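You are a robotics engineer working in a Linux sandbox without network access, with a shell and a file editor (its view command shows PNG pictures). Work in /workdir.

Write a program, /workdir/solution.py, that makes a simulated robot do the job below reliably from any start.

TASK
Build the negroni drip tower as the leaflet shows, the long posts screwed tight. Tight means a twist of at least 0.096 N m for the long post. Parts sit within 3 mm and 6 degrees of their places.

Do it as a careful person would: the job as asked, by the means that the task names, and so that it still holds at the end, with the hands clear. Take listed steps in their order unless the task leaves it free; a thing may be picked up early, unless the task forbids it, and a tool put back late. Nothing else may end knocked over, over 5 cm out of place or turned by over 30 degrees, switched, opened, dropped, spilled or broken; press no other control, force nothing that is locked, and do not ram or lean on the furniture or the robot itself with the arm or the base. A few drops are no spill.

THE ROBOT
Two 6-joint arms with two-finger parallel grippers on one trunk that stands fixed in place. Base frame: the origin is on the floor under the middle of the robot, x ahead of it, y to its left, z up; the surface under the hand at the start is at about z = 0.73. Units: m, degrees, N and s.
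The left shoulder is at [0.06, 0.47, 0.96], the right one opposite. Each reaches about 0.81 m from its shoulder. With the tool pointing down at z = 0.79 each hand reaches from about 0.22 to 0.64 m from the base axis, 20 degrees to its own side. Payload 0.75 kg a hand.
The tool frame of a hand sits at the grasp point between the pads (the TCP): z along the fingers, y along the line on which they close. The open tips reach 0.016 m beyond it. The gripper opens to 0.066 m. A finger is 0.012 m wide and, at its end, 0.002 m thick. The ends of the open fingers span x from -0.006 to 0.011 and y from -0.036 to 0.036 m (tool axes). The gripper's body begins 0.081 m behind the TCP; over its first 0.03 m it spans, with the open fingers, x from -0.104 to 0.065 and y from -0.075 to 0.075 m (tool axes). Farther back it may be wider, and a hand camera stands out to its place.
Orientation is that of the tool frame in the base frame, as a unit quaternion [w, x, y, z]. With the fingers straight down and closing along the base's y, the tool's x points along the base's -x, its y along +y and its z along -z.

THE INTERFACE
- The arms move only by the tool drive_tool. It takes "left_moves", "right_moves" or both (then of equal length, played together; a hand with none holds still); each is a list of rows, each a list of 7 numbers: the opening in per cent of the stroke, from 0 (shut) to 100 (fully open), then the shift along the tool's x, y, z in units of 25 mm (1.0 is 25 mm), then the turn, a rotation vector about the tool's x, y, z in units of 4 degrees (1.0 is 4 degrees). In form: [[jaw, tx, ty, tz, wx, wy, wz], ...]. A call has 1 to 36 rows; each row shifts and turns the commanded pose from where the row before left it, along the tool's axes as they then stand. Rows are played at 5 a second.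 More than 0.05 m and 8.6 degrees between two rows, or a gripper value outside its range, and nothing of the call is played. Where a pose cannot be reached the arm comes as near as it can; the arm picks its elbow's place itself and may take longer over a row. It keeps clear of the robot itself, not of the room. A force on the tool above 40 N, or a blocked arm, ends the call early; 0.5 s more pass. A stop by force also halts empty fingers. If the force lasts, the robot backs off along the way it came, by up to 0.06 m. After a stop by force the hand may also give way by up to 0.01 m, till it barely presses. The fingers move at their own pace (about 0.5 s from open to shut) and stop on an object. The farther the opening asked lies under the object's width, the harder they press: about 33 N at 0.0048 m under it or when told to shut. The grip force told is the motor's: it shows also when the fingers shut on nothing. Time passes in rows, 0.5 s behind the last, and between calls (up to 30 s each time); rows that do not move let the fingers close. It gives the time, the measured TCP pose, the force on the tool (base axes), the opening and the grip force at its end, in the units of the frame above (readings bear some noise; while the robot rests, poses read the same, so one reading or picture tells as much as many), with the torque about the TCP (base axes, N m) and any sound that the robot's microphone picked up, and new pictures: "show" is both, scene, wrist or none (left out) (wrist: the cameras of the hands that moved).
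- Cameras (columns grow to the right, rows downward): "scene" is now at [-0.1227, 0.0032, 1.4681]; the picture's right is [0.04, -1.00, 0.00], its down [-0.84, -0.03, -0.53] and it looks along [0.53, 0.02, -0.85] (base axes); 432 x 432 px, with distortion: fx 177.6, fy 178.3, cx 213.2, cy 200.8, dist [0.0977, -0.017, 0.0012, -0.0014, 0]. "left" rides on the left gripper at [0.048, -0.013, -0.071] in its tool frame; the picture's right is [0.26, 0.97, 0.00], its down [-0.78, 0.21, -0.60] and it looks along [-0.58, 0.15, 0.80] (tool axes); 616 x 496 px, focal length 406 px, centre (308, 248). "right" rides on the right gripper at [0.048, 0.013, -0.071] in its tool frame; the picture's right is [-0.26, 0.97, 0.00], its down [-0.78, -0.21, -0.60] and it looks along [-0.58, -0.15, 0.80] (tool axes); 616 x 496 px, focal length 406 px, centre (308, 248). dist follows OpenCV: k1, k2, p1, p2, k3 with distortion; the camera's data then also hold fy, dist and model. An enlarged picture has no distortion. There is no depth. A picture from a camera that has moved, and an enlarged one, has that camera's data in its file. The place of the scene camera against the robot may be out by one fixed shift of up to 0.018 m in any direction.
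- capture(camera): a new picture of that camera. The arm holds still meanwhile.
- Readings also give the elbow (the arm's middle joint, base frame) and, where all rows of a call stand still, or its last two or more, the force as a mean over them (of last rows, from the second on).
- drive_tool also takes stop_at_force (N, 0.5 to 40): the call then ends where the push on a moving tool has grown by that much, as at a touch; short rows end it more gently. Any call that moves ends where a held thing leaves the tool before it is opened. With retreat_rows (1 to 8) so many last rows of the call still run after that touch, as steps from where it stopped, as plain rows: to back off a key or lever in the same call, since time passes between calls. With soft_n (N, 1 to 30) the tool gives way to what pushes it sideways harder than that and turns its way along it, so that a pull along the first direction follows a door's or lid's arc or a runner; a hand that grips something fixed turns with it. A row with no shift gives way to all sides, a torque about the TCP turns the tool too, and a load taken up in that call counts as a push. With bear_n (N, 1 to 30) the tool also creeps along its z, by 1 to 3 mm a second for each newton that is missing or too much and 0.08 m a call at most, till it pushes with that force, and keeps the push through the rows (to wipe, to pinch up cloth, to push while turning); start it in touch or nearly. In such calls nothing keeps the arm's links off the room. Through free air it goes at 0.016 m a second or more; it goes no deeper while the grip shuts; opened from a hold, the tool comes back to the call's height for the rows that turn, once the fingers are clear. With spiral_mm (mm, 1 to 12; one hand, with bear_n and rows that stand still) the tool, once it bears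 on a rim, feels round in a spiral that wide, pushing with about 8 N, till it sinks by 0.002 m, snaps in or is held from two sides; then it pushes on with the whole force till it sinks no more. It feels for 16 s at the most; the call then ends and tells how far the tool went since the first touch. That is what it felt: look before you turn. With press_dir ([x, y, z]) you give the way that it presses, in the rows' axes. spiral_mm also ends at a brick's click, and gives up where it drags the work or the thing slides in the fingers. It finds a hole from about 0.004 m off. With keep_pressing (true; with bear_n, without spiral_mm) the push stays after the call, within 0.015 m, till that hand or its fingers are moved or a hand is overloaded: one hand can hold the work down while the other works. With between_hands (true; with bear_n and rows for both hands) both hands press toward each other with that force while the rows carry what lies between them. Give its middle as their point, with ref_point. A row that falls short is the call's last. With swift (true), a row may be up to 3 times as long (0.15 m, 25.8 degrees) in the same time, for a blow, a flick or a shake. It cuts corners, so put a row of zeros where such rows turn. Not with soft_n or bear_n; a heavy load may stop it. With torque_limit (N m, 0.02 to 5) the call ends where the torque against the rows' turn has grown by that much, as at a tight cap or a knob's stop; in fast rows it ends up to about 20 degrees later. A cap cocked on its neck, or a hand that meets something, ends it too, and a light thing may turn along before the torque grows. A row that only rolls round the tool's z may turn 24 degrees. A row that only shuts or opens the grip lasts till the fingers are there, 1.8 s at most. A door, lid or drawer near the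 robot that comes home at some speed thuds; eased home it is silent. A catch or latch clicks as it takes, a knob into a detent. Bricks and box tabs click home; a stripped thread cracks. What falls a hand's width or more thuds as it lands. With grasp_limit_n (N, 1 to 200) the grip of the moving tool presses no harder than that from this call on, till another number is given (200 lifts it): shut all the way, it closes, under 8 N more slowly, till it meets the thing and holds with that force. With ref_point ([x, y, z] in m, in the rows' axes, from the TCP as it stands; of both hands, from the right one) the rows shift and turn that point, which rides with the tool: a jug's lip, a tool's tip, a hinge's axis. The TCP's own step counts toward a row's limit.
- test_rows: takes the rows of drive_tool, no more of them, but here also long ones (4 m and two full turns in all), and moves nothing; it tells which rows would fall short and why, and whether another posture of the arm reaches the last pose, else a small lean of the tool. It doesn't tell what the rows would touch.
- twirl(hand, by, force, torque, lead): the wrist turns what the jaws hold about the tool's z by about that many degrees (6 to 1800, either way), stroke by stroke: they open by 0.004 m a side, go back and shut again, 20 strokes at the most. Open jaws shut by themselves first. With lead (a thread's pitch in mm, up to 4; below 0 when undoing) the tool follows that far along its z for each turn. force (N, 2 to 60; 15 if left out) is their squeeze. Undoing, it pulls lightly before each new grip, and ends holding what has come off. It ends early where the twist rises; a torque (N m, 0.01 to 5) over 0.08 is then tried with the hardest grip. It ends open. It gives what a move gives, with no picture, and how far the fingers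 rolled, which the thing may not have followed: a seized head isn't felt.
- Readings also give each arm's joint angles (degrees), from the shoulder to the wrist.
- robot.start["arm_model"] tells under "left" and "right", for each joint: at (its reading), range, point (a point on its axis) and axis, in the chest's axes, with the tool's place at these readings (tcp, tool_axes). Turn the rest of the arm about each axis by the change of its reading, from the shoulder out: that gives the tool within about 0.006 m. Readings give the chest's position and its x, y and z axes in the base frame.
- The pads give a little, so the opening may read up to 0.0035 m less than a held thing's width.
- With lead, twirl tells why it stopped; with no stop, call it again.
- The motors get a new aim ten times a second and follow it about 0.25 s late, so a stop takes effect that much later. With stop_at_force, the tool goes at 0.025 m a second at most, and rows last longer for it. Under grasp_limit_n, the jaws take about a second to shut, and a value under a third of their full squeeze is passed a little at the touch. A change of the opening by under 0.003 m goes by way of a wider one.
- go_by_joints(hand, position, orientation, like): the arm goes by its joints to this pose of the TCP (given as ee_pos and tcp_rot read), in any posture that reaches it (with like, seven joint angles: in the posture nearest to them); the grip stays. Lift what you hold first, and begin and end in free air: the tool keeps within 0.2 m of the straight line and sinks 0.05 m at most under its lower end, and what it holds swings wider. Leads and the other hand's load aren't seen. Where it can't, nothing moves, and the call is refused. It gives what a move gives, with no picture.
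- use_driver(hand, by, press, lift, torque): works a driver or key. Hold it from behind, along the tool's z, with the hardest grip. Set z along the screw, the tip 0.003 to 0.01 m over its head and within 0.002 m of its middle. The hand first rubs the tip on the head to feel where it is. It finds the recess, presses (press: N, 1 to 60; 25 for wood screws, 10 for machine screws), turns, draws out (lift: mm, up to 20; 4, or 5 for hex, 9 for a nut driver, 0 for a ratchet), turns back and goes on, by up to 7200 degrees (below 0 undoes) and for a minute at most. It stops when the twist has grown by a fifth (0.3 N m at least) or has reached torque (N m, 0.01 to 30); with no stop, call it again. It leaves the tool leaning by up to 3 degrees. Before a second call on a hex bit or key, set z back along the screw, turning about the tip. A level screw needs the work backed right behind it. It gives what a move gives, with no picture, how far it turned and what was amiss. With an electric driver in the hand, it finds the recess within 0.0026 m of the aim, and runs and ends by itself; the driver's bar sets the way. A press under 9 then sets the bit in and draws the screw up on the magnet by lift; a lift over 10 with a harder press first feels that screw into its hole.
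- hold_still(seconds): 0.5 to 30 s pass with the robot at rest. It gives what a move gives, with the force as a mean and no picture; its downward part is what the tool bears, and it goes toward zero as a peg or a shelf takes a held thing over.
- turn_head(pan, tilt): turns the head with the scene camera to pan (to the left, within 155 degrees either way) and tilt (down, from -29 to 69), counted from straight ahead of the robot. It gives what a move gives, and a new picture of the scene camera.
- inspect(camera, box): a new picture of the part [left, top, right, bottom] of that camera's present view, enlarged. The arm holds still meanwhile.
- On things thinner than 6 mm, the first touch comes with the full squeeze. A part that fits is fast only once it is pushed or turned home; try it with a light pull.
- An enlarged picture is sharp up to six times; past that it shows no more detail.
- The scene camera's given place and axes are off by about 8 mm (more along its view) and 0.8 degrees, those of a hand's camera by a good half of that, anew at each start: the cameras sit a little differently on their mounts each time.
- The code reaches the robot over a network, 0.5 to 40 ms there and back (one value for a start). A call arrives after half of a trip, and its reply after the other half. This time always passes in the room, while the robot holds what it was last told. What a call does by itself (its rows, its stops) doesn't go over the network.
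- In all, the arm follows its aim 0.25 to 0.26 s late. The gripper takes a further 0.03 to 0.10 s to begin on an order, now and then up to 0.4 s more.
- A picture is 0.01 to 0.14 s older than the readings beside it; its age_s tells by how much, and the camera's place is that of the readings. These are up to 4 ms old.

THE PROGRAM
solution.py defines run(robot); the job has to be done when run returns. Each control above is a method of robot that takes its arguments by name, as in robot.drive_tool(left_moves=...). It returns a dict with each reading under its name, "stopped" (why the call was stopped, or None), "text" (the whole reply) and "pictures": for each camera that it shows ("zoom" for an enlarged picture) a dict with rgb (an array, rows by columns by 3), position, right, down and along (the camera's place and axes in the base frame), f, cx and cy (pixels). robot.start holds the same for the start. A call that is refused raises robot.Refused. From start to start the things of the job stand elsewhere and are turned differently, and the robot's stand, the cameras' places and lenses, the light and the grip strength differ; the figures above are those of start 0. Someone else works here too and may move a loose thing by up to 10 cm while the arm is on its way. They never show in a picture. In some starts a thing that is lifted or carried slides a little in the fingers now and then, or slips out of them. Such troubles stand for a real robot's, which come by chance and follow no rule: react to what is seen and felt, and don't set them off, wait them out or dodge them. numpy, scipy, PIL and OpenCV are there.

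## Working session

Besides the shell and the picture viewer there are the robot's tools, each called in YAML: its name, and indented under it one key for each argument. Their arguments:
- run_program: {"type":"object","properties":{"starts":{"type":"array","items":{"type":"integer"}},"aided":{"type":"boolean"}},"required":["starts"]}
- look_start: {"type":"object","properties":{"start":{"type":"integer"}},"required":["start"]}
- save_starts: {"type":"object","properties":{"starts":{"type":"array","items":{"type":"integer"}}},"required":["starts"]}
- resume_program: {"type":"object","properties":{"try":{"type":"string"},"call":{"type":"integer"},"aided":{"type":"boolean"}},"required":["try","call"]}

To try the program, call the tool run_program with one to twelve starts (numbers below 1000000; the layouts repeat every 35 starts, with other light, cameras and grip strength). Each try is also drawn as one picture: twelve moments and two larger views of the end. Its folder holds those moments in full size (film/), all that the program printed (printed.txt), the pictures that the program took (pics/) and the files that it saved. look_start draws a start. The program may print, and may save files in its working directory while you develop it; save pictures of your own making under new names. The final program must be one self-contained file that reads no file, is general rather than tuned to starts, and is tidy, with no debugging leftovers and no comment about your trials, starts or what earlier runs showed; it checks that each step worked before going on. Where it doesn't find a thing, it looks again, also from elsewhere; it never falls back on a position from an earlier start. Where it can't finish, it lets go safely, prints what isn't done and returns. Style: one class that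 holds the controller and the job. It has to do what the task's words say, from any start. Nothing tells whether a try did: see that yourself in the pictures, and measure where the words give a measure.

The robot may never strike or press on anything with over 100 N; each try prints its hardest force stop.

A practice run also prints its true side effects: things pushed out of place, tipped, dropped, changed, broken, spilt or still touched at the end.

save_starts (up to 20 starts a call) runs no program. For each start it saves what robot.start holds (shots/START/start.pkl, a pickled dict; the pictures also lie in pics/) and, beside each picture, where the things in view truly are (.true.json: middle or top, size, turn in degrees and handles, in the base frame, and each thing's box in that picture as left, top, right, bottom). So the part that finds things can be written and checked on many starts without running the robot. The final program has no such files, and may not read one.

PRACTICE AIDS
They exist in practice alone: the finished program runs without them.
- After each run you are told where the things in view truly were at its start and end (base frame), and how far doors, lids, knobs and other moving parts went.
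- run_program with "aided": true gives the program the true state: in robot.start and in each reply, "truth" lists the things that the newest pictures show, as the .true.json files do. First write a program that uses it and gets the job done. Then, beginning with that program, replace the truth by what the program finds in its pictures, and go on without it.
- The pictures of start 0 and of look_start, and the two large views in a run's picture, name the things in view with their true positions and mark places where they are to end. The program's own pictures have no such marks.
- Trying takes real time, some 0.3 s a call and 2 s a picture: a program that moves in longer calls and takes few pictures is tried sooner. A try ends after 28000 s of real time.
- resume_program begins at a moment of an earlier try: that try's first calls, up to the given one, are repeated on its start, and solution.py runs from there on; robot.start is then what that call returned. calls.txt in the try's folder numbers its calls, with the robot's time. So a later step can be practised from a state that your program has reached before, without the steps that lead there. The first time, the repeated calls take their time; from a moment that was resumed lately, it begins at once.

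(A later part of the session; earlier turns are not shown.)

```bash
cd /workdir && cat src/e_survey.py
```

```text
    # ------------------------------------------------------------ finding things

    def enlarge(self, middle):
        """An enlarged picture of the scene camera about a sight line, given by its slopes to the right and down."""
        lens, square = self.scene.lens, np.dot(middle, middle)
        k1, k2 = lens["dist"][:2]
        pixel = np.array(middle) * (1 + k1 * square + k2 * square ** 2) * lens["f"] + (lens["cx"], lens["cy"])
        reach = int(TILE * (1 + 2 * k1 * square) * lens["f"]) + 1
        pixel = np.clip(pixel, reach, np.array(lens["rgb"].shape[1::-1]) - reach).astype(int)
        return self.robot.inspect(camera="scene", box=np.r_[pixel - reach, pixel + reach].tolist())["pictures"]["zoom"]

    def panorama(self):
        """A sharp view of the whole table, put together from enlarged pictures of the scene camera."""
        for hand in SIDE:
            self.park(hand)
        self.scene.lens = self.robot.turn_head(pan=0, tilt=50)["pictures"]["scene"]
        self.view_of("scene", self.scene.lens)
        extent = project(Record(f=1.0, centre=0.0), self.scene.given, WORKSPACE)
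        low, high, f = extent.min(0), extent.max(0), 950.0
        size = tuple(((high - low) * f).astype(int))
        total, weights = np.zeros((size[1], size[0], 3), np.float32), np.full((size[1], size[0], 1), 1e-20, np.float32)
        middles = [np.linspace(a + TILE, b - TILE, int(np.ceil((b - a - 2 * TILE) / (1.8 * TILE))) + 1)
                   for a, b in zip(low, high)]
        for middle in itertools.product(*middles):
            tile = self.enlarge(middle)
            scale = f / tile["f"]
            warp = np.c_[scale * np.eye(2), -low * f - scale * (np.array([tile["cx"], tile["cy"]]) - 0.5)]
            window = np.outer(*(np.bartlett(count) ** 4 for count in tile["rgb"].shape[:2]))
            weight = cv2.warpAffine(window.astype(np.float32), warp, size)[..., None]
            total += weight * cv2.warpAffine(tile["rgb"], warp, size, flags=cv2.INTER_CUBIC, borderMode=cv2.BORDER_REPLICATE)
            weights += weight
        rgb = np.round(total / weights).astype(np.uint8)
        return Record(camera="scene", rgb=rgb, image=colours(rgb), f=f, centre=-low * f)

    def over_table(self, points):
        """How far points lie inside the edge of the table, as far as the scene camera shows it."""
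        camera = self.locate_camera("scene")[0]
        rays = self.table_rays @ camera[:3, :3].T
        corners = camera[:3, 3] + rays * (TABLE - camera[2, 3]) / np.minimum(rays[:, 2:], -1e-3)
        sides = ConvexHull(corners[:, :2]).equations
        return -(points[..., :2] @ sides[:, :2].T + sides[:, 2]).max(-1)

    def sort_colours(self, view):
        """Gives a view its material maps, less what the known things explain."""
        view.materials = material_maps(view.image)
        if view.camera == "scene":
            contours = cv2.findContours(cv2.erode((view.materials["table"] > 0.9).astype(np.uint8), np.ones((5, 5))),
                                        cv2.RETR_EXTERNAL, cv2.CHAIN_APPROX_SIMPLE)[0]
            large = np.vstack([contour for contour in contours if cv2.contourArea(contour) > 5000])
            corners = cv2.approxPolyDP(cv2.convexHull(large), 2, True)[:, 0]
            self.table_rays = np.c_[(corners - view.centre) / view.f, np.ones(len(corners))]
            table = cv2.fillConvexPoly(np.zeros(view.image.shape[:2], np.float32), corners, 1)
            for material in ("paper", "steel", "china", "glass"):
                view.materials[material] *= table
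        view.unexplained = {material: suited.copy() for material, suited in view.materials.items()}
        for name in self.known(but=["shelf rest"]):
            if self.in_view(view, name):
                self.explain(view, name)

    def explain(self, view, name):
        """Wipes a found thing out of the maps, so that no search starts within it."""
        form = self.things[name].shape
        pixels = project(view, self.locate_camera(view.camera)[0], apply(self.where(name), form.body.points))
        outline = cv2.convexHull(np.clip(pixels, -9999, 9999).astype(np.int32))
        region = cv2.dilate(cv2.fillConvexPoly(np.zeros(view.image.shape[:2], np.uint8), outline, 1), np.ones((5, 5))) > 0
        its_own = region & (cv2.dilate(view.materials[form.material], np.ones((3, 3))) > 0.5)
        for material, suited in view.unexplained.items():
            if material == form.material or {material, form.material} <= {"dark wood", "copper", "brass", "steel"}:
                suited[region] = 0
            elif "glass" not in (material, form.material):
                suited[its_own] = 0

    def floors(self, name):
        """The heights on which a thing may rest, each with the board that bears it. Only a stray one is sought on boards."""
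        if not self.things[name].hints:
            return [(TABLE + RAIL * (name in SHELVES), None)]
        return [(TABLE, None)] + [(self.where(board)[2, 3] + self.things[board].shape.height, board) for board in self.boards()]

    def within(self, board, points):
        """Whether points lie over or under a board."""
        corners, local = self.things[board].shape.body.points, apply(inverse(self.where(board)), points)
        return (np.abs(local[..., :2]) < corners.max(0)[:2] + 4).all(-1)

    def seeds(self, view, form, suited, level, floor, board):
        """Places on a floor over which, at this level, the picture suits a shape's material."""
        camera = self.locate_camera(view.camera)[0]
        xs, ys = np.meshgrid(np.arange(160, 880, 3.0), np.arange(-720, 780, 3.0))
        points = np.stack([xs, ys, 0 * xs + floor + level], axis=-1)
        seen = sample(np.pad(suited, 1), project(view, camera, points) + 1) * ((points - camera[:3, 3]) @ camera[:3, 2] > 30)
        seen *= self.within(board, points) if board else (self.over_table(points) > 0) | (xs < 230)
        screens = [(PLATE, np.eye(4))] + [(SHAPES[name].body, self.where(name)) for name in self.known() if name == "leaflet"]
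        for body, frame in screens + (self.bodies(view.camera)[:2] if view.camera in SIDE else []):
            back, some = inverse(frame), seen > 0
            seen[some] *= ~behind(body, apply(back, camera[:3, 3]), apply(back, points[some]), 6.0)
        much, result = cv2.GaussianBlur(seen, (0, 0), min(form.radius / 7, 20)), []
        while len(result) < (3 if board else 6) * (1 + form.glass) and much.max() > 0.1:
            row, column = np.unravel_index(much.argmax(), much.shape)
            result.append(points[row, column] * (1, 1, 0) + floor * UP)
            cv2.circle(much, (int(column), int(row)), int(form.radius / (3 if form.round and not form.glass else 4) + 3), 0, -1)
        return result

    def sweep(self, view, name, seed, suited, rests):
        """Tries a thing in each resting pose all round a place. Gives the best score and pose."""
        thing, camera = self.things[name], self.locate_camera(view.camera)[0]
        form, scale = thing.shape, view.f / norm(seed - camera[:3, 3])
        reach = 0.4 * form.radius + 9
        steps = np.linspace(-reach, reach, 31)
        offsets = np.array([(x, y) for x in steps for y in steps if np.hypot(x, y) <= reach], np.float32)
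        middle, margin = project(view, camera, seed + form.centre * UP), 1.35 * scale * (reach + form.radius)
        low = np.maximum(middle - margin, 0).astype(int)
        high = np.minimum(middle + margin, view.image.shape[1::-1]).astype(int)
        if (high - low).min() < 12:
            return 0.0, None
        crop = np.s_[low[1]:high[1], low[0]:high[0]]
        maps = edge_maps(view.image[crop], min(scale, CLOSE_UP), 3 if form.glass else 1)
        field = np.pad(spread(maps, max(1.0, 0.9 * scale * (steps[1] - steps[0]))), ((0, 0), (1, 1), (1, 1)))
        material = np.pad(suited[crop], 1)

        def pixels_of(points):
            pixels = [project(view, camera, points + step) for step in (0, (1, 0, 0), (0, 1, 0))]
            at = pixels[0] - low + 1.5 + np.tensordot(offsets, np.array(pixels[1:]) - pixels[0], 1)
            at = np.clip(at, 0, high - low + 1).astype(int)
            return at[..., 1], at[..., 0]

        best = 0.0, None
        for rest in rests:
            thing.frame = shift(*seed) @ rest
            colour = np.ones(1) if form.glass else material[pixels_of(apply(thing.frame, form.inside))].mean(1)
            outline = self.outline(view, name, occlusion=form.round) if colour.max() > 0.3 else None
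            if outline and len(outline.points) >= (60 if form.glass else 15):
                planes = map_index(self.trace(view, outline).normals, outline.looks)
                edges = field[(planes, *pixels_of(apply(thing.frame, outline.points)))].mean(1)
                scores = 2 * edges * (0.6 + 0.4 * outline.share) * np.minimum(colour / (0.7 if form.round else 0.9), 1)
                if scores.max() > best[0]:
                    best = scores.max(), shift(*offsets[scores.argmax()]) @ thing.frame
        return best

    def nearness(self, name, frame, others):
        """The distance from a thing at this pose to the nearest of the others; below 0 where they overlap."""
        points, result = apply(frame, self.things[name].shape.points), 99.0
        for other in others:
            body, local = self.things[other].shape.body, apply(inverse(self.where(other)), points)
            result = min(result, (local @ body.planes[:, :3].T + body.planes[:, 3]).max(1).min())
        return result

    def could_rest(self, name, frame):
        """Whether a thing at this pose is borne by something, leans only where it touches, and is not sunk in a board."""
        form, others = self.things[name].shape, self.known(but=[name])
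        points, sunk = apply(frame, form.points), 0.0
        for board in set(self.boards()) - {name}:
            for piece in self.things[board].shape.pieces:
                sunk += np.mean(distance_to(piece, apply(inverse(self.where(board) @ piece.frame), points)) < -3)
        steady = any(abs(tilt_of(frame) - tilt) < 9 * DEG for tilt in (0, *form.leanings)) and points[:, 2].min() < TABLE + 8
        return sunk < 0.25 and points[:, 2].min() > TABLE - 6 and (steady or self.nearness(name, frame, others) < 6)

    def known(self, but=()):
        return [name for name, thing in self.things.items() if not thing.lost and name not in but]

    def lose(self, name):
        """Takes a thing as lost. Where it was last is the first place to look."""
        thing = self.things[name]
        thing.hints = [self.where(name), *thing.hints[:2]]
        self.put(name, self.where(name), np.zeros(6))
        thing.lost = True

    def miss(self, name):
        self.lose(name)
        raise Failure(f"the {name} is not where it was")

    def accept(self, view, name, frame):
        """Takes a thing as found. Where it touches another, it may lean on it or stand on it."""
        form, hints = self.things[name].shape, self.things[name].hints
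        if not form.round and hints and frame[:3, 0] @ hints[0][:3, 0] < 0:
            frame = frame @ turn(2, np.pi)
        propped = (form.round or name in SHELVES and hints) and self.nearness(name, frame, self.known()) < 3
        lying = 10 * DEG < tilt_of(frame) < 170 * DEG
        lean = (5 if propped or lying else 0.2) * DEG
        spin = 8 * DEG if lying or not form.round or name == "valve" else 0
        self.put(name, frame, [lean, lean, spin, 30, 30, 9 if propped else 2 if lying else 0.2])
        self.observe(view, [name], least=0, most=2.5 + form.radius / 40)
        if name in ("chamber", "reservoir") and lying:
            self.tell_ends(view, name)
        if form.round and not form.glass and name != "valve" and view.camera in SIDE:
            self.try_reversed(view, name, [lean, lean, 0, 5, 5, 2])
        if name == "valve" and view.camera in SIDE:
            self.find_knob(view, gain=2)
        self.explain(view, name)

    def evidence(self, view, outline, chosen=slice(None)):
        """How many of an outline's points a view bears out, less those that it does not."""
        trace = self.trace(view, outline)
        offsets, strength = find_edges(view.image, trace.pixels[chosen], trace.normals[chosen], outline.looks[chosen],
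                                       outline.scale, 2 + int(outline.scale / 2))
        return np.sum(np.minimum(strength / 0.08, 1) / (1 + (offsets / outline.scale * 1.2) ** 2) - 0.45)

    def try_reversed(self, view, name, deviations):
        """Fits a standing or lying part end for end as well, and keeps the fit that the view bears out better."""
        form, frame, state = self.things[name].shape, self.where(name), self.saved()
        standing = abs(frame[2, 2]) > 0.98 and max(form.leanings, default=0) > 3
        if standing or abs(frame[2, 2]) < 0.15:
            before = self.evidence(view, self.outline(view, name))
            self.put(name, frame @ shift(z=form.height if standing else sum(form.band)) @ turn(0, np.pi), deviations)
            self.observe(view, [name], least=0, most=8)
            if self.evidence(view, self.outline(view, name)) < before + 3:
                self.restore(state)

    def knob_score(self, view):
        """How well a view bears out the valve's dark knob: above 0 where it shows, below 0 where it should but does not."""
        outline = self.outline(view, "valve")
        head = outline.points[:, 0] > 21
        if apply(self.where("valve"), (22, 0, 24))[2] < TABLE:
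            return -20.0
        if head.sum() < 6:
            return 0.0
        score, pixels = self.evidence(view, outline, outline.points[:, 0] > 15.5), self.trace(view, outline).pixels[head]
        brightness, _, yellow, _ = np.median(sample(view.image, (pixels + pixels.mean(0))[None] / 2)[0], axis=0)
        return score if brightness < np.log(115) and yellow < 0.8 else min(score, 0) - 8

    def find_knob(self, view, gain):
        """Turns the valve about its axis where a view speaks by this gain for another place of its knob."""
        state, valve, scores = self.saved(), self.things["valve"], []
        frame, spins = self.grasp_of("valve"), wrap(np.arange(120) * 3 * DEG)
        self.mean[valve.index] = 0
        for spin in spins:
            valve.frame = frame @ turn(2, spin)
            knob_way = self.where("valve")[:3, 0]
            raised = tilt_of(self.where("valve")) > 45 * DEG and knob_way[2] > 0
            scores.append(self.knob_score(view) - 3 * raised + 0.2 * knob_way @ self.locate_camera(view.camera)[0][:3, 2])
        self.restore(state)
        if max(scores) > np.array(scores)[np.abs(spins) < 5 * DEG].max() + gain:
            self.put("valve", frame @ turn(2, spins[np.argmax(scores)]), [2 * DEG] * 3 + [1.5] * 3, valve.parent)
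            self.observe(view, ["valve"], least=0)

    def tell_ends(self, view, name):
        """Turns a lying glass end for end where need be: from the side, its shoulder is darker than its mouth."""
        frame, camera = self.where(name), self.locate_camera(view.camera)[0]
        mouth, shoulder = self.things[name].shape.pieces[0].rims[:2]
        eye = apply(inverse(frame), camera[:3, 3]) - UP * (mouth[1] + shoulder[1]) / 2

        def darkness(radius, height, _):
            points = ring(radius, height, 2)[0]
            points = points[points @ unit(eye * (1, 1, 0)) > 10] + np.arange(-5, 5.1, 0.5)[:, None, None] * UP
            across = sample(view.image[..., 0], project(view, camera, apply(frame, points)))
            return np.median(np.median(across, axis=0) - across.min(0))

        if view.camera in SIDE and abs(unit(eye)[2]) < 0.26 and darkness(*mouth) > 1.3 * darkness(*shoulder):
            self.put(name, frame @ shift(z=mouth[1] + shoulder[1]) @ turn(0, np.pi), [2 * DEG] * 3 + [2] * 3)
            self.observe(view, [name], least=0)

    def candidates(self, view, name, wanted, near):
        """Scores and poses for a lost thing: near a given pose, else where it has been and anywhere in the view."""
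        thing, form = self.things[name], self.things[name].shape
        yaws = {"leaflet": range(-126, -54, 3), "long block": range(0, 360, 3), "rack": range(0, 360, 3),
                "valve": range(0, 360, 10)}.get(name, [0] if form.round else range(0, 180, 3))
        suited = np.maximum(view.materials[form.material], 0.0 if near is None else 0.5)
        hints, finds = thing.hints if near is None else [near], []
        middles = [apply(hint, form.centre) for hint in hints]
        self.forget(thing.index, np.zeros(6))

        def places(level):
            for floor, board in self.floors(name):
                colour = view.materials[form.material] if board else view.unexplained[form.material]
                seeds = [middle * (1, 1, 0) + floor * UP for middle in middles if not board or self.within(board, middle)]
                if near is None or thing.hints:
                    seeds += [seed for seed in self.seeds(view, form, colour, level, floor, board)
                              if near is None or 10 < norm(seed[:2] - middles[0][:2]) < 60]
                yield from ((seed, colour if near is None else suited) for seed in seeds)

        def attempt(places, rests, weight):
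            for place in places:
                score, frame = self.sweep(view, name, *place, rests)
                least = 0.27 if (form.glass or name == "leaflet") and view.camera == "scene" else 0.38
                if middles:
                    score -= np.clip((min(norm((place[0] - middle)[:2]) for middle in middles) - 130) / 1000, 0, 0.15)
                if view.camera == "scene" and any(norm((place[0] - decoy)[:2]) < 45 for decoy in thing.decoys):
                    score /= 2
                if score > least and (not thing.hints or self.could_rest(name, frame)):
                    finds.append((score, 1.0 if tilt_of(frame) < 0.2 else weight, frame))
            return sum(score > 0.8 for score, _, _ in finds) >= wanted

        def tilted(tilts, step):
            return [resting(form, tilt, yaw * DEG) for tilt in tilts for yaw in range(0, 360, step if tilt < 3 else 360)]

        weight = 0.85 if name in TIPPY or thing.hints else 0.55
        for hint, middle in zip(hints, middles):
            foot = middle * (1, 1, 0) + UP * apply(hint, form.points)[:, 2].min()
            spins = yaws if form.round else range(-12, 13, 3)
            attempt([(foot, suited)], [shift(*-foot) @ hint @ turn(2, spin * DEG) for spin in spins], weight)
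        if not attempt(places(form.level), [resting(form, 0, yaw * DEG) for yaw in yaws], weight) and form.round:
            lying = list(places(min(form.level, form.pieces[0].profile[:, 0].max())))
            enough = attempt(lying, tilted(form.leanings, 12 if form.radius < 45 else 5), weight)
            if not enough and thing.hints and view.camera in SIDE:
                attempt([place for place in lying if self.nearness(name, shift(*place[0]), self.known()) < form.radius],
                        tilted(np.arange(18, 170, 18) * DEG, 20), 0.75)
        return [(score * weight, form, frame) for score, weight, frame in finds]

    def find(self, view, names, near=None):
        """Looks for those of these things that are lost, and accepts the clearest finds first."""
        lost, finds = [name for name in names if self.things[name].lost], []
        for name in lost:
            twins = [other for other in lost if self.things[other].kind == self.things[name].kind]
            if name == twins[0] or self.things[name].hints:
                finds += self.candidates(view, name, len(twins), near)
        for score, form, frame in sorted(finds, key=lambda entry: -entry[0]):
            name = next((name for name in lost if self.things[name].lost and self.things[name].shape is form), None)
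            rivals = [other for other in self.known() if other in lost or self.things[other].shape is form
                      or self.things[other].shape.glass and form.glass
                      or self.things[other].shape.round and self.things[other].parent is None]
            if name and self.nearness(name, frame, rivals) > -7:
                self.accept(view, name, frame)

    def unload_rack(self, view):
        """From here on the rack and its four posts count as things of their own."""
        rack = self.things["rack"]
        rack.kind, rack.shape = "rack", SHAPES["rack"]
        for name, (x, z) in RACKED.items():
            self.put(name, self.where("rack") @ shift(x, 0, z), [0.3 * DEG, 0.3 * DEG, 0, 2, 2, 0.2])
        for name, support in self.observe(view, [*RACKED, "rack"], least=0.5).items():
            if name in RACKED and support is not None and support < 0.5:
                self.lose(name)
        self.sort_colours(view)

    def find_all(self, view):
        """Looks for everything that is lost in one view, from the large things to the small."""
        for names in (["leaflet"], ["base", "pale shelf", "long block"], ["rack"]):
            self.find(view, names)
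        if self.things["rack"].kind == "full rack" and not self.things["rack"].lost:
            self.unload_rack(view)
        for names in (["dark shelf", "small block"], [*RACKED],
                      ["spreader", "basket", "lid", "funnel", "valve", "finial 1", "finial 2"],
                      ["flask", "chamber", "reservoir"]):
            self.find(view, names)
        if self.things["shelf rest"].lost and not any(self.things[name].lost for name in SHELVES):
            dark, pale = (self.where(name) for name in SHELVES)
            middle = (dark[:3, 3] + pale[:3, 3]) / 2 - RAIL * UP
            self.put("shelf rest", pose(dark[:3, :3], middle), [0, 0, 2 * DEG, 8, 8, 0.2])
            self.observe(view, ["shelf rest"], most=4)

    def examine(self, name):
        """Finds a loose part afresh from close by, till two views agree on its pose. Else it is lost again."""
        thing, form, last_way = self.things[name], self.things[name].shape, -UP
        for _ in range(6 if name == "valve" else 4):
            before = self.where(name)
            lying = tilt_of(before) > 70 * DEG
            best_angle = np.pi / 2 if lying else (40 if form.glass else 30) * DEG

            def merit(way):
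                return (0.3 * way[2] - abs(np.arccos(way @ before[:3, 2]) - best_angle) - max(0, 0.35 - norm(way - last_way))
                        + 0.5 * (name == "valve") * way @ before[:3, 0])

            view = self.look_at(apply(before, form.inside[:12]), merit, name)
            last_way = unit(self.locate_camera(view.camera)[0][:3, 3] - before[:3, 3])
            thing.lost = True
            self.sort_colours(view)
            self.find(view, [name], near=before)
            change = inverse(before) @ self.where(name)
            agreed = not thing.lost and norm(apply(change, form.centre) - form.centre) < 5 and tilt_of(change) < 8 * DEG
            if thing.lost or agreed and (name != "valve" or abs(yaw_of(change)) < 12 * DEG and self.knob_score(view) > 2.5):
                break
        if not agreed:
            thing.lost = True
            thing.decoys.append(apply(before, form.centre))

    def find_label(self):
        """Finds out which of the base's long sides bears the brass label."""
        contrast = {}
        for side in (-1, 1):
            points = apply(self.where("base"), [(x, 60 * side, z) for x in range(-60, 61, 3) for z in (10, 13, 16)])
            way = self.where("base")[:3, :3] @ unit(np.array([0, side, 1.0]))
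            view = self.look_at(points, lambda toward: -norm(toward - way), "base")
            camera, along = self.locate_camera(view.camera)[0], np.abs(np.repeat(range(-60, 61, 3), 3))
            seen = ~np.any(self.hidden(view, camera[:3, 3], points, "base"), axis=0)
            yellow = sample(view.image[..., 2] - view.image[..., 1], project(view, camera, points)[None])[0]
            middle, ends = yellow[seen & (along <= 30)], yellow[seen & (along > 41)]
            contrast[side] = np.median(middle) - np.median(ends) if min(len(middle), len(ends)) > 8 else 0.22
            if contrast[side] > 0.35:
                break
        self.label_side = max(contrast, key=contrast.get)

    def missing(self):
        return [name for name in ("base", *SEATS) if self.things[name].lost]

    def scan(self, count):
        """Searches with the hands' cameras from so many places, first where the lost things were last."""
        hints = [hint[:3, 3] for name in self.missing() for hint in self.things[name].hints[:1]]
        hints += [decoy for name in self.missing() for decoy in self.things[name].decoys[-1:]]
        places = [np.array([x, y, TABLE + 30]) for x in (250, 450, 620) for y in range(-510, 700, 170)]
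        places.sort(key=lambda place: min([norm(place - hint) for hint in hints], default=place[0]))
        for place in (hints + places)[:count]:
            lost = self.missing()
            if not lost:
                return
            view = self.look_at(place[None], lambda way: -abs(way[2] - 0.85), distance=290)
            self.sort_colours(view)
            self.find_all(view)
            self.examine_all(lost)

    def examine_all(self, names):
        for name in sorted(names, key=lambda name: self.where(name)[1, 3]):
            thing, frame = self.things[name], self.where(name)
            racked = name in RACKED and tilt_of(frame) < 3 * DEG and self.nearness(name, frame, ["rack"]) < 3
            if not thing.lost and (thing.shape.round or name in SHELVES and thing.hints) and not racked:
                self.examine(name)

    def absent(self, view, name):
        """Whether a thing does not show in the panorama where it should."""
        least = 0.2 if self.things[name].shape.glass else 0.4
        return self.outline(view, name).share > 0.6 and (self.observe(view, [name], least=0.9)[name] or 0.0) < least

    def survey(self):
        """Checks that all things are where they were, and searches ever more widely for those that are not."""
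        for count in (2, 8, 28):
            view = self.panorama()
            for name in self.known(but=FIXTURES):
                if self.things[name].parent is None and self.absent(view, name):
                    self.lose(name)
            self.sort_colours(view)
            for _ in range(2):
                lost = self.missing()
                self.find_all(view)
                if not self.calibrated and not self.things["base"].lost:
                    for hand in SIDE:
                        self.calibrate(hand)
                    self.calibrated = True
                self.examine_all(lost)
            self.scan(count)
            if not self.missing():
                for name in self.uncovered():
                    if self.things[name].kind not in ("long post", "chamber") and self.absent(view, name):
                        self.check_seat(name)
                return
        raise Failure("not found: " + ", ".join(self.missing()))
```

```bash
cd /workdir && cat src/f_plans.py src/g_job.py src/z_run.py
```

```text
    # ------------------------------------------------------------ planning ahead

    def seat_of(self, name):
        """A part's goal in the tower. The valve's knob has to face the label, and the shelves lie along the base."""
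        x, z, depth = SEATS[name]
        yaws = [90 * self.label_side] if name == "valve" else range(0, 360, 15 if self.things[name].shape.round else 180)
        return Record(parent="base", depth=depth,
                      frames=[self.where("base") @ shift(x, 0, z) @ turn(2, yaw * DEG) for yaw in yaws])

    def waiting(self):
        """The parts that are not in the tower yet, in the leaflet's order."""
        return [name for name in SEATS if self.things[name].parent != "base"]

    def cost_later(self, name, start):
        """How hard a part's step will be from this pose, with the tower at its site and built up to that step."""
        state, waiting = self.saved(), self.waiting()
        if self.site is not None:
            self.put("base", self.site, np.zeros(6))
        for earlier in waiting[:waiting.index(name)]:
            self.put(earlier, shift(SEATS[earlier][0], 0, SEATS[earlier][1]), np.zeros(6), "base")
        plan = self.plan_move(name, self.picks(name, start), self.seat_of(name))
        self.restore(state)
        return plan.cost if plan else np.inf

    def over_post(self, hand, base, x):
        """The tool pose at which a hand grips the long post at x from above, at the start of a stroke."""
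        q = self.joints_at(hand, shift(*apply(base, (x, 0, SCREWED_HOME + 115))) @ turn(1, np.pi))
        return self.locate_tool(hand, np.append(q[:5], -SIDE[hand] * STROKE / 2))[0]

    def screwing_hand(self, base, x):
        """How awkward it is to screw in the post at x, and the better hand for it."""
        options = []
        for hand in SIDE:
            tool = self.over_post(hand, base, x)
            if norm((tool[:3, 3] - apply(base, (x, 0, 0)))[:2]) < 1:
                options.append((self.strain(hand, tool @ turn(2, STROKE / 2), LIFT)[0], hand))
        return min(options, default=(np.inf, None))

    def swept_by(self, start, end):
        """The room that the base takes up on a straight way between two poses."""
        outline = SHAPES["base"].body.points * (1, 1, 8)
        return hull(np.vstack([apply(start, outline), apply(end, outline)]))

    def clouds(self, names):
        return {name: surround([cloud(apply(self.where(name), self.things[name].shape.points))]) for name in names}

    def in_the_way(self, site, clouds):
        """Those of the things that would come too near the base on its way to a site, or there."""
        base = self.where("base")
        bodies = self.swept_by(base, base), self.swept_by(base, site), self.swept_by(site, site)
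        gaps = {name: [body_gaps(body, np.eye(4), around)[0] for body in bodies] for name, around in clouds.items()}
        return [name for name, (now, on_the_way, there) in gaps.items()
                if on_the_way < min(now - 1, 11) or there < min(14, now + 14 * (norm(site - base).max() > 1))]

    def choose_site(self):
        """Chooses where to drag the base, so that the arms reach all of the tower and few parts have to make room."""
        base, options = self.where("base"), []
        fixed = [name for name in self.known() if name in (*FIXTURES, *SHELVES, *RACKED)]
        fixed, loose = self.clouds(fixed), self.clouds(self.known(but=["base", *fixed]))
        for x, y in [base[:2, 3], *itertools.product(range(260, 530, 14), range(-200, 220, 14))]:
            site = pose(base[:3, :3], (x, y, base[2, 3]))
            cost = sum(self.screwing_hand(site, hole)[0] for hole in (-SPAN, SPAN))
            if cost < np.inf and self.over_table(apply(site, SHAPES["base"].body.points)).min() > 6:
                if not self.in_the_way(site, fixed):
                    cost += sum((max(0, from_shoulder(hand, site[:3, 3])[0] - 540) / 45) ** 2 for hand in SIDE)
                    options.append((cost + 1.2 * len(self.in_the_way(site, loose)) + (norm(site - base).max() > 1), site))
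        best, tried = (np.inf, None), []
        for cost, self.site in sorted(options, key=lambda option: option[0]):
            if cost < best[0] and len(tried) < 25 and all(norm(self.site - other).max() > 18 for other in tried):
                tried.append(self.site)
                for name in ("pale shelf", "dark shelf", *RACKED):
                    if cost < best[0]:
                        cost += min(self.cost_later(name, self.where(name)), 25) / (1 if name in SHELVES else 3)
                best = min(best, (cost, self.site), key=lambda option: option[0])
        self.site = best[1]
        if self.site is None:
            raise Failure("there is no place for the tower within reach")

    def rate_spots(self, name, spots):
        """How unhandy places on the table are for a part, and how much room it would have there."""
        form, base = self.things[name].shape, self.where("base")
        site = base if self.site is None else self.site
        bodies = [(self.things[other].shape.body, inverse(self.where(other))) for other in self.known(but=[name])]
        bodies.append((self.swept_by(base, site), np.eye(4)))
        probes = spots[:, None] + UP * np.array([8, 22, 45, 75])[:, None]
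        room = np.min([(apply(back, probes) @ body.planes[:, :3].T + body.planes[:, 3]).max(2).min(1)
                       for body, back in bodies], axis=0) - norm(form.points[:, :2]).max()
        reaches = [from_shoulder(hand, spots)[0] for hand in SIDE if from_shoulder(hand, self.where(name)[:3, 3])[0] < 770]
        shortfalls = ((45 - room) / 18, (200 - norm(spots - site[:3, 3])) / 60, (110 - self.over_table(spots)) / 45,
                      (PLATE_FRONT + 90 - spots[:, 0]) / 30)
        return (np.min([np.square((reach - 430) / 90) for reach in reaches or [0 * room]], axis=0)
                + np.square(np.maximum(shortfalls, 0)).sum(0)), room

    def free_spots(self, name):
        """Places on the table where a part could wait, the handiest first."""
        spots = np.array(list(itertools.product(range(240, 660, 12), range(-640, 600, 12), [TABLE])))
        (costs, room), chosen = self.rate_spots(name, spots), []
        for k in np.argsort(costs):
            if room[k] > 14 and len(chosen) < 24 and all(norm(spots[k] - spots[other]) > 55 for other in chosen):
                if self.over_table(spots[k]) > self.things[name].shape.radius + 15:
                    chosen.append(k)
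        return spots[chosen]

    def plan_relocation(self, name):
        """The cost and the goal of the best move to a spot from which the part's own step is possible.

        An upended part that cannot be laid on its side is let go just over the table, tipped so that it rights itself.
        """
        form, now = self.things[name].shape, self.where(name)
        rests = [(0, 0)] + [(tilt, 0) for tilt in form.leanings if tilt < UPENDED and tilt_of(now) > 15 * DEG]
        rests += [(70 * DEG, 4), (70 * DEG, 20)] * bool(tilt_of(now) > UPENDED)
        best, picks = (np.inf, None), self.picks(name, now)
        for tilt, fall in [rest for rest in rests if tilt_of(now) - rest[0] < 130 * DEG]:
            any_yaw = form.round and tilt == 0 and name != "valve"
            for count, spot in enumerate(self.free_spots(name)):
                if best[0] < 6 + 2 * count:
                    return best
                frames = [shift(*spot + fall * UP) @ resting(form, tilt, yaw * DEG) for yaw in range(0, 360, 15)]
                if not self.plan_move(name, picks, Record(parent=None, depth=0, frames=frames), best[0]):
                    continue
                for choice in [frames] if any_yaw else [[frame] for frame in frames[::3]]:
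                    goal = Record(parent=None, depth=0, frames=choice)
                    plan = self.plan_move(name, picks, goal, best[0] - 2 - fall / 2)
                    if plan:
                        cost = plan.cost + fall / 2 + self.cost_later(name, choice[0])
                        best = min(best, (cost, goal), key=lambda option: option[0])
            if best[0] < 30:
                break
        return best

    def push_ways(self, name):
        """Yields the free ways on which a part could be pushed to a handier place, with the gain, the best first."""
        form, now = self.things[name].shape, self.where(name)
        middle = apply(now, form.centre) * (1, 1, 0) + TABLE * UP
        gaps = {other: self.nearness(name, now, [other]) for other in self.known(but=[name])}
        ways = np.array([length * turn(2, angle * DEG)[:3, 0] for angle in range(0, 360, 15) for length in (35, 70, 110)])
        gains = self.rate_spots(name, middle[None])[0] - self.rate_spots(name, middle + ways)[0]
        for k in np.argsort(-gains):
            frames = [shift(*ways[k] * part) @ now for part in np.linspace(0.1, 1, 6)]
            if gains[k] > 0.3 and self.over_table(middle + 1.5 * ways[k]) > min(form.radius + 20, self.over_table(middle)):
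                if all(self.nearness(name, frame, [other]) > min(gap, 6) - 2.5
                       for other, gap in gaps.items() if gap < 120 for frame in frames):
                    yield gains[k], ways[k]

    def stances(self, name, around):
        """The easiest ways for the fingertips to get down to where a part lies: each a cost, a hand and its tool pose."""
        form, now, result = self.things[name].shape, self.where(name), []
        foot = apply(now, form.centre) * (1, 1, 0) + UP * max(apply(now, form.points)[:, 2].min(), TABLE)
        for hand, swing, lean, roll in itertools.product(SIDE, range(-90, 91, 15), (0, 15, 30, 40, 50), range(0, 360, 15)):
            tool = (shift(*foot + UP * (4 + 5 * np.sin(lean * DEG))) @ turn(2, from_shoulder(hand, foot)[1] + swing * DEG)
                    @ turn(1, np.pi - lean * DEG) @ turn(2, roll * DEG) @ shift(-PAD_X, 0, -PAD_TIP))
            cost, readings = self.strain(hand, tool, LIFT) if abs(tool[2, 1]) < 0.2 and (lean or not swing) else (0, None)
            if readings:
                result.append((cost + (lean / 28) ** 2 + self.crowding(hand, readings, 20, around[hand]), hand, tool))
        return sorted((stance for stance in result if stance[0] < np.inf), key=lambda stance: stance[0])[:60]

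    def plan_push(self, name):
        """The best way to shift a part along the table, either pinched anyhow or with the fingertips behind it."""
        points, own = apply(self.where(name), self.things[name].shape.points), self.clouds([name])[name]
        around, best = {hand: self.surroundings(hand, but=[name], parked=True) for hand in SIDE}, Record(cost=np.inf)

        def room(tool, jaw):
            fingers = [body_gaps(finger, tool @ shift(y=side * jaw / 2), own)[0] for finger, side in zip(FINGERS, (-1, 1))]
            return min(*fingers, *(body_gaps(body, tool, own)[0] - 4 for body in HAND))

        for (gain, way), (cost, hand, tool), pinch in itertools.product(
                list(self.push_ways(name))[:24], self.stances(name, around), (True, False)):
            ahead, across = unit(way), tool[:3, 1]
            cost += -gain + (3 * abs(across @ self.where(name)[:3, 2]) if pinch
                             else 2 + 6 * max(0.3 - tool[:3, 2] @ ahead, 0) + 2 * abs(across @ ahead))
            if cost >= best.cost or not pinch and tool[:3, 2] @ ahead < -0.3:
                continue
            jaw = min(0.45 * np.ptp(points @ np.cross(ahead, UP)), 30) * (abs(across @ ahead) < 0.4)
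            starts = ([(tool, jaw) for jaw in range(26, 67, 8)] if pinch
                      else [(shift(*-back * ahead) @ tool, jaw) for back in range(12, 130, 4)])
            tool, jaw = next((start for start in starts if room(*start) > 4), (None, None))
            for part in (0, 0.5, 1):
                strain, readings = (np.inf, None) if tool is None else self.strain(hand, shift(*way * part) @ tool, LIFT)
                hopeful = readings and cost < best.cost
                cost += (strain + self.crowding(hand, readings, jaw, around[hand])) / 3 if hopeful else np.inf
            if cost < best.cost:
                best = Record(cost=cost, hand=hand, jaw=jaw, tool=tool, way=way, pinch=pinch)
        return best if best.cost < np.inf else None

    def resting_on(self, name):
        """The waiting parts that stand on this one."""
        bottoms = {other: apply(self.where(other), self.things[other].shape.points)[:, 2].min() for other in self.waiting()}
        return [other for other, bottom in bottoms.items()
                if bottom > bottoms[name] + 7 and self.nearness(other, self.where(other), [name]) < 3.5]

    # ------------------------------------------------------------ the job

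    def place(self, name, goal):
        """Sets a held thing into its goal and lets go of it. Gives the view after that."""
        hand = self.things[name].parent
        seat = self.hover(name, goal)
        for attempt in range(7):
            aside = 1.6 * (attempt > 1) * np.array([np.cos(2.4 * attempt), np.sin(2.4 * attempt)])
            swing = (8 if self.things[name].shape.round else 0.8) * DEG * (attempt > 0 or name not in ON_VALVE)
            height = self.lower(name, goal, seat, aside, swing)
            if height < (3 + 0.35 * attempt if goal.parent else 4 + 2 * attempt):
                if not goal.parent:
                    seat[:2, 3] = self.where(name)[:2, 3]
                self.release(hand, goal.parent, seat)
                return self.hand_view(hand)
            self.slide(hand, shift(z=goal.depth + 16 - height) @ self.where(hand), free=False)
        raise Failure(f"the {name} does not go into its place")

    def set_aside(self, name, goal):
        """Sets a held thing on the table and makes sure how it lies."""
        view = self.place(name, goal)
        self.doubt(name, [1 * DEG, 1 * DEG, 4 * DEG, 2, 2, 0.3])
        if (self.study(view, [name])[name] or 0.0) < 0.7 or tilt_of(self.where(name)) > 15 * DEG:
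            self.examine(name)
        if self.things[name].lost:
            self.miss(name)

    def relocate(self, name, worth=np.inf):
        """Moves a part to a free spot, if that and its step from there cost less than this. Gives whether it did."""
        for other in self.resting_on(name):
            self.relocate(other)
        cost, goal = self.plan_relocation(name)
        if cost >= worth:
            return False
        plan = self.plan_move(name, self.picks(name, self.where(name)), goal)
        self.pick(name, plan)
        self.set_aside(name, goal)
        return True

    def push(self, name):
        """Pushes a part that cannot be gripped to a handier place. Gives whether there was a way to."""
        plan, before = self.plan_push(name), self.where(name)
        if plan:
            self.park(OTHER[plan.hand])
            self.arms[plan.hand].jaw = plan.jaw
            self.travel(plan.hand, self.joints_at(plan.hand, plan.tool @ shift(z=-BACK)))
            self.look_before(plan.hand, name)
            tool = shift(*(self.where(name) - before)[:3, 3] * (1, 1, 0)) @ plan.tool
            self.slide(plan.hand, tool, pace=8)
            self.settle(plan.hand, tool, tolerance=1.0, tries=2)
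            self.set_jaw(plan.hand, 0 if plan.pinch else plan.jaw)
            self.slide(plan.hand, shift(*plan.way + 2 * plan.pinch * UP) @ tool, pace=4, free=False)
            self.put(name, shift(*plan.way) @ self.where(name), np.zeros(6))
            self.set_jaw(plan.hand, plan.jaw)
            self.slide(plan.hand, self.where(plan.hand) @ shift(z=-BACK), free=False)
            self.lose(name)
            self.survey()
        return plan is not None

    def free_up(self, name):
        """Moves away the nearest loose neighbour that can be moved. Gives whether there was one."""
        loose = [other for other in self.waiting() if other not in (name, *SHELVES, *RACKED)]
        gaps = {other: self.nearness(name, self.where(name), [other]) for other in loose}
        return any(self.relocate(other) for other in sorted(loose, key=gaps.get) if gaps[other] < 70)

    def plan_hook(self):
        """The hand, and its tool pose against the base's position, that drags the base to its site most easily.

        Pulling is easier than pushing, under which the soft arm leans on the base.
        """
        base, best = self.where("base"), (np.inf, None, None)
        for hand in SIDE:
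            around = self.surroundings(hand, but=["base"], parked=True)
            distance, bearing = from_shoulder(hand, base[:3, 3])
            pushing = np.clip(from_shoulder(hand, self.site[:3, 3])[0] - distance, 0, 20) / 2
            for lean, swing, roll in itertools.product((0, 10, 20, 30, 38, 45), (0, -15, 15, -30, 30), (0, 90, -90, 180)):
                if lean <= (45, 10, 25)[abs(roll) // 90] and (lean or not swing) and (abs(roll) != 90 or not lean):
                    hook = (turn(2, bearing + swing * DEG) @ shift(z=RECESS + 5 * np.sin(lean * DEG))
                            @ turn(1, np.pi - lean * DEG) @ turn(2, roll * DEG) @ shift(-PAD_X, 0, -PAD_TIP))
                    stops = [self.strain(hand, shift(*between(base, self.site, part)[:3, 3]) @ hook, LIFT)
                             for part in np.linspace(0, 1, 5)]
                    cost = pushing + (lean / 28) ** 2 + sum(strain for strain, _ in stops) / 3
                    if cost < best[0]:
                        cost += sum(self.crowding(hand, readings, 52, around) for _, readings in stops) / 3
                        best = min(best, (cost, hand, hook), key=lambda option: option[0])
        if best[1] is None:
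            raise Failure("the base cannot be dragged")
        return best[1:]

    def drag(self):
        """Spreads the fingers in the base's recess and pulls the base to its site."""
        hand, hook = self.plan_hook()
        arm = self.arms[hand]

        def tool(height):
            return shift(*self.where("base")[:3, 3] + height * UP) @ hook

        self.park(OTHER[hand])
        arm.jaw = 40
        self.travel(hand, self.joints_at(hand, tool(45)))
        self.look_before(hand, "base")
        self.slide(hand, tool(12), pace=6)
        self.settle(hand, tool(11), tolerance=1.2)
        aim = tool(-3)
        self.slide(hand, aim, pace=3, free=False)
        self.set_jaw(hand, OPEN)
        start, share = self.where(hand)[:3, 3], 1.0
        way = self.site[:3, 3] - self.where("base")[:3, 3]
        relief = np.clip(from_shoulder(hand, start + way)[0] - from_shoulder(hand, start)[0] + 8, 0, 14)
        aim = shift(z=relief) @ aim
        try:
            for _ in range(4 if arm.gap < 60 else 0):
                rest = (start + way - self.where(hand)[:3, 3]) * (1, 1, 0)
                if norm(rest) > 4:
                    aim, last = shift(*share * rest) @ aim, aim
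                    self.follow(hand, self.line(hand, last, aim, 8), free=False)
                    share = 0.8
            self.follow(hand, [arm.q], free=False)
        except Failure:
            self.set_jaw(hand, 40)
            self.renew_command(hand)
        moved = (self.where(hand)[:3, 3] - start) * (1, 1, 0)
        self.put("base", shift(*moved) @ self.where("base"), [0, 0, 6 * DEG, 4, 4, 0])
        self.set_jaw(hand, 40)
        self.slide(hand, shift(z=55) @ self.where(hand), free=False)
        view = self.look_at(self.where("base")[None, :3, 3], lambda way: way[2], "base", 290)
        if (self.observe(view, ["base"])["base"] or 0.0) < 0.42:
            self.miss("base")

    def bring_base(self):
        """Brings the base to where both arms can work on it, moving aside what is in its way."""
        self.choose_site()
        for near_enough in (12, 15, 20):
            if norm(self.site[:3, 3] - self.where("base")[:3, 3]) > near_enough:
                for name in self.in_the_way(self.site, self.clouds(self.waiting())):
                    if not (self.relocate(name) or self.free_up(name) and self.relocate(name)):
                        raise Failure(f"the {name} cannot be moved out of the base's way")
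                self.drag()
        self.site = self.where("base")

    def look_ahead(self, names):
        """Moves those of the parts that the growing tower would put out of reach. Gives those still awkward."""
        awkward = []
        for name in [name for name in self.waiting() if name in names]:
            cost = self.cost_later(name, self.where(name))
            if cost > AWKWARD and name not in (*SHELVES, *RACKED) and not self.relocate(name, worth=cost - 6):
                awkward += [name] if cost == np.inf else []
        return awkward

    def misfit(self, name):
        """How far a part is from its seat; 1 is as much as will do."""
        x, z, _ = SEATS[name]
        error = inverse(self.where("base") @ shift(x, 0, z)) @ self.where(name)
        yaw = (wrap(yaw_of(error) - 90 * DEG * self.label_side) if name == "valve"
               else 0 if self.things[name].shape.round else wrap(yaw_of(error), np.pi))
        loose = 3 if self.things[name].kind == "long post" else 1
        return max(norm(error[:2, 3]) / 2.5, abs(error[2, 3]) / 2.5 / loose, tilt_of(error) / (4 * DEG) / loose,
                   abs(yaw) / (4 * DEG))

    def check_seat(self, name, view=None):
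        """Makes sure that a part sits in its seat, with a new look where the given view leaves a doubt."""
        thing, (x, z, _) = self.things[name], SEATS[name]
        spin = 4 * DEG if name == "valve" else 0
        for attempt in range(5):
            yaw = yaw_of(inverse(self.where("base")) @ self.where(name))
            seat = shift(x, 0, z) @ turn(2, yaw if thing.shape.round else yaw - wrap(yaw, np.pi))
            self.put(name, seat, [1.5 * DEG, 1.5 * DEG, spin, 0.8, 0.8, 2.0], "base")
            if view is None:
                facing = self.where(name)[:3, 0] * (name == "valve")
                view = self.look_at(apply(self.where(name), thing.shape.inside[:12]),
                                    lambda way: 0.5 * way @ facing - abs(way[2] - 0.75), name)
            seen = (self.check_tower(view)[name] or 0.0) >= thing.shape.least_support
            if name == "valve" and attempt:
                self.find_knob(view, gain=4)
            if (name != "valve" or self.knob_score(view) > 2.5) and (attempt or seen and self.misfit(name) < 1):
                break
            view = None
        if not seen:
            self.miss(name)
        if self.misfit(name) >= 1 and thing.reseated < 3:
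            thing.reseated += 1
            self.put(name, self.where(name), [1 * DEG, 1 * DEG, spin, 1, 1, 1])
        else:
            self.put(name, seat, [0.3 * DEG, 0.3 * DEG, spin / 2, 0.4, 0.4, 0.2], "base")

    def install(self, name):
        """Takes a part to its seat, after moving what hinders that."""
        for other in self.resting_on(name):
            self.relocate(other)
        for _ in range(6):
            plan = self.plan_move(name, self.picks(name, self.where(name)), self.seat_of(name))
            if plan:
                self.pick(name, plan)
                return self.check_seat(name, self.place(name, self.seat_of(name)))
            if not (self.relocate(name) or self.push(name) or self.free_up(name)):
                break
        self.lose(name)
        raise Failure(f"there is no way to bring the {name} to its place")

    def roll(self, hand, angle, pace, **options):
        """Turns the wrist, clockwise seen from above and sinking a little. Gives the twist that it then bears."""
        arm = self.arms[hand]
        angles = np.linspace(0, angle, int(abs(angle) / pace) + 2)[1:]
        self.drive(hand, [shift(z=-0.4 * part) @ arm.command @ turn(2, part) for part in angles], **options)
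        return -arm.torque @ arm.read[:3, 2]

    def screw_in(self, name):
        """Turns a long post in strokes till it is snug, then on till the pads slip with well over the twist asked for."""
        x = SEATS[name][0]
        hand = self.screwing_hand(self.where("base"), x)[1]
        if hand is None:
            raise Failure(f"the {name} is out of reach")
        arm, snug = self.arms[hand], False

        def height_left():
            self.doubt(name, [0.4 * DEG, 0.4 * DEG, 0, 0.2, 0.2, 1.5], pivot=(x, 0, RECESS))
            self.doubt("base", [0, 0, 1 * DEG, 1, 1, 0])
            self.check_tower(self.hand_view(hand))
            return self.grasp_of(name)[2, 3] - SCREWED_HOME

        self.park(OTHER[hand])
        arm.jaw = 38
        self.travel(hand, self.joints_at(hand, self.over_post(hand, self.where("base"), x) @ shift(z=-BACK)))
        for count in range(16):
            height_left()
            tool = self.over_post(hand, self.where("base"), x)
            if count == 0:
                self.slide(hand, tool, pace=8)
            self.settle(hand, tool, tolerance=0.9, tries=3)
            self.set_jaw(hand, 0)
            if arm.gap < 14:
                self.miss(name)
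            if snug:
                twist = np.mean([self.roll(hand, 10 * DEG, 12 * DEG) for _ in range(3)])
                snug = twist > 0.7 * SNUG
            else:
                self.roll(hand, STROKE, 15 * DEG, torque_limit=SNUG)
                twist, snug = 0.0, not arm.exact
            if arm.gap < 14:
                raise Failure(f"the {name} has left the fingers")
            self.set_jaw(hand, 38)
            if not arm.exact:
                self.renew_command(hand)
            if twist > TIGHT and height_left() < 2.5:
                self.put(name, shift(x, 0, SCREWED_HOME), [0.1 * DEG, 0.1 * DEG, 0, 0.15, 0.15, 0.15], "base")
                self.things[name].tight = True
                self.slide(hand, self.where(hand) @ shift(z=-BACK), free=False)
                return
            self.roll(hand, -SIDE[hand] * arm.q[5] - STROKE / 2, 23 * DEG)
        raise Failure(f"the {name} does not get tight")

    def undone(self):
        return [name for name in SEATS if self.things[name].parent != "base"
                or self.things[name].kind == "long post" and not self.things[name].tight]

    def work(self):
        """Does all that is still to do."""
        if self.label_side is None:
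            self.find_label()
        for name in self.waiting()[:1]:
            if self.misfit(name) < 2.5:
                self.check_seat(name)
        if len(self.waiting()) == len(SEATS):
            self.bring_base()
        self.site, awkward = self.where("base"), self.waiting()
        while self.undone():
            name = self.undone()[0]
            awkward = self.look_ahead(awkward)
            if name in self.waiting():
                self.install(name)
            else:
                self.screw_in(name)

    def put_down(self, name):
        """Sets a held thing down on the table, upright if it can be."""
        form, hand = self.things[name].shape, self.things[name].parent
        around, grasp = self.surroundings(hand), inverse(self.grasp_of(name))
        for tilt in (0, *form.leanings):
            for spot in self.free_spots(name):
                frames = [shift(*spot) @ resting(form, tilt, yaw * DEG) for yaw in range(0, 360, 15)]
                goal = Record(parent=None, depth=0, frames=frames)
                if self.plan_place(name, hand, self.arms[hand].width, grasp, goal, around)[0] < 30:
                    return self.set_aside(name, goal)
        raise Failure(f"there is no place to put the {name} down")

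    def withdraw(self):
        """After a trouble: sees what the hands still hold, sets it down and gets them clear."""
        self.take(self.robot.hold_still(seconds=0.5))
        for hand, arm in self.arms.items():
            if arm.held and arm.gap < arm.width - 6:
                self.lose(arm.held)
                arm.held = None
            if np.abs(arm.q - PARKED).max() > 4 * DEG:
                self.renew_command(hand)
                if not arm.held:
                    self.set_jaw(hand, arm.gap + (12 if arm.gap < arm.jaw + 3 else 16))
                tool = self.where(hand)
                away = shift(z=LIFT) @ tool if arm.held else tool @ shift(z=-BACK)
                if self.gaps(hand, arm.q, arm.gap, self.surroundings(hand), self.load(hand)).min() < 10:
                    self.slide(hand, away, pace=7, free=False)
            if arm.held:
                self.put_down(arm.held)
            self.park(hand)

    def build(self):
        """Does the job, taking stock anew after each trouble and at the end."""
        trouble = None
        for _ in range(MOST_TROUBLES):
            try:
                self.withdraw()
                self.survey()
                if not self.undone():
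                    self.withdraw()
                    print("The tower is built.")
                    return
                self.work()
            except (Failure, self.robot.Refused) as error:
                trouble = error
        try:
            self.withdraw()
        except (Failure, self.robot.Refused) as error:
            print("The hands are not clear:", error)
        print(f"Not done: {', '.join(self.undone()) or 'the last check'} ({trouble})")


def run(robot):
    TowerBuilder(robot).build()
```

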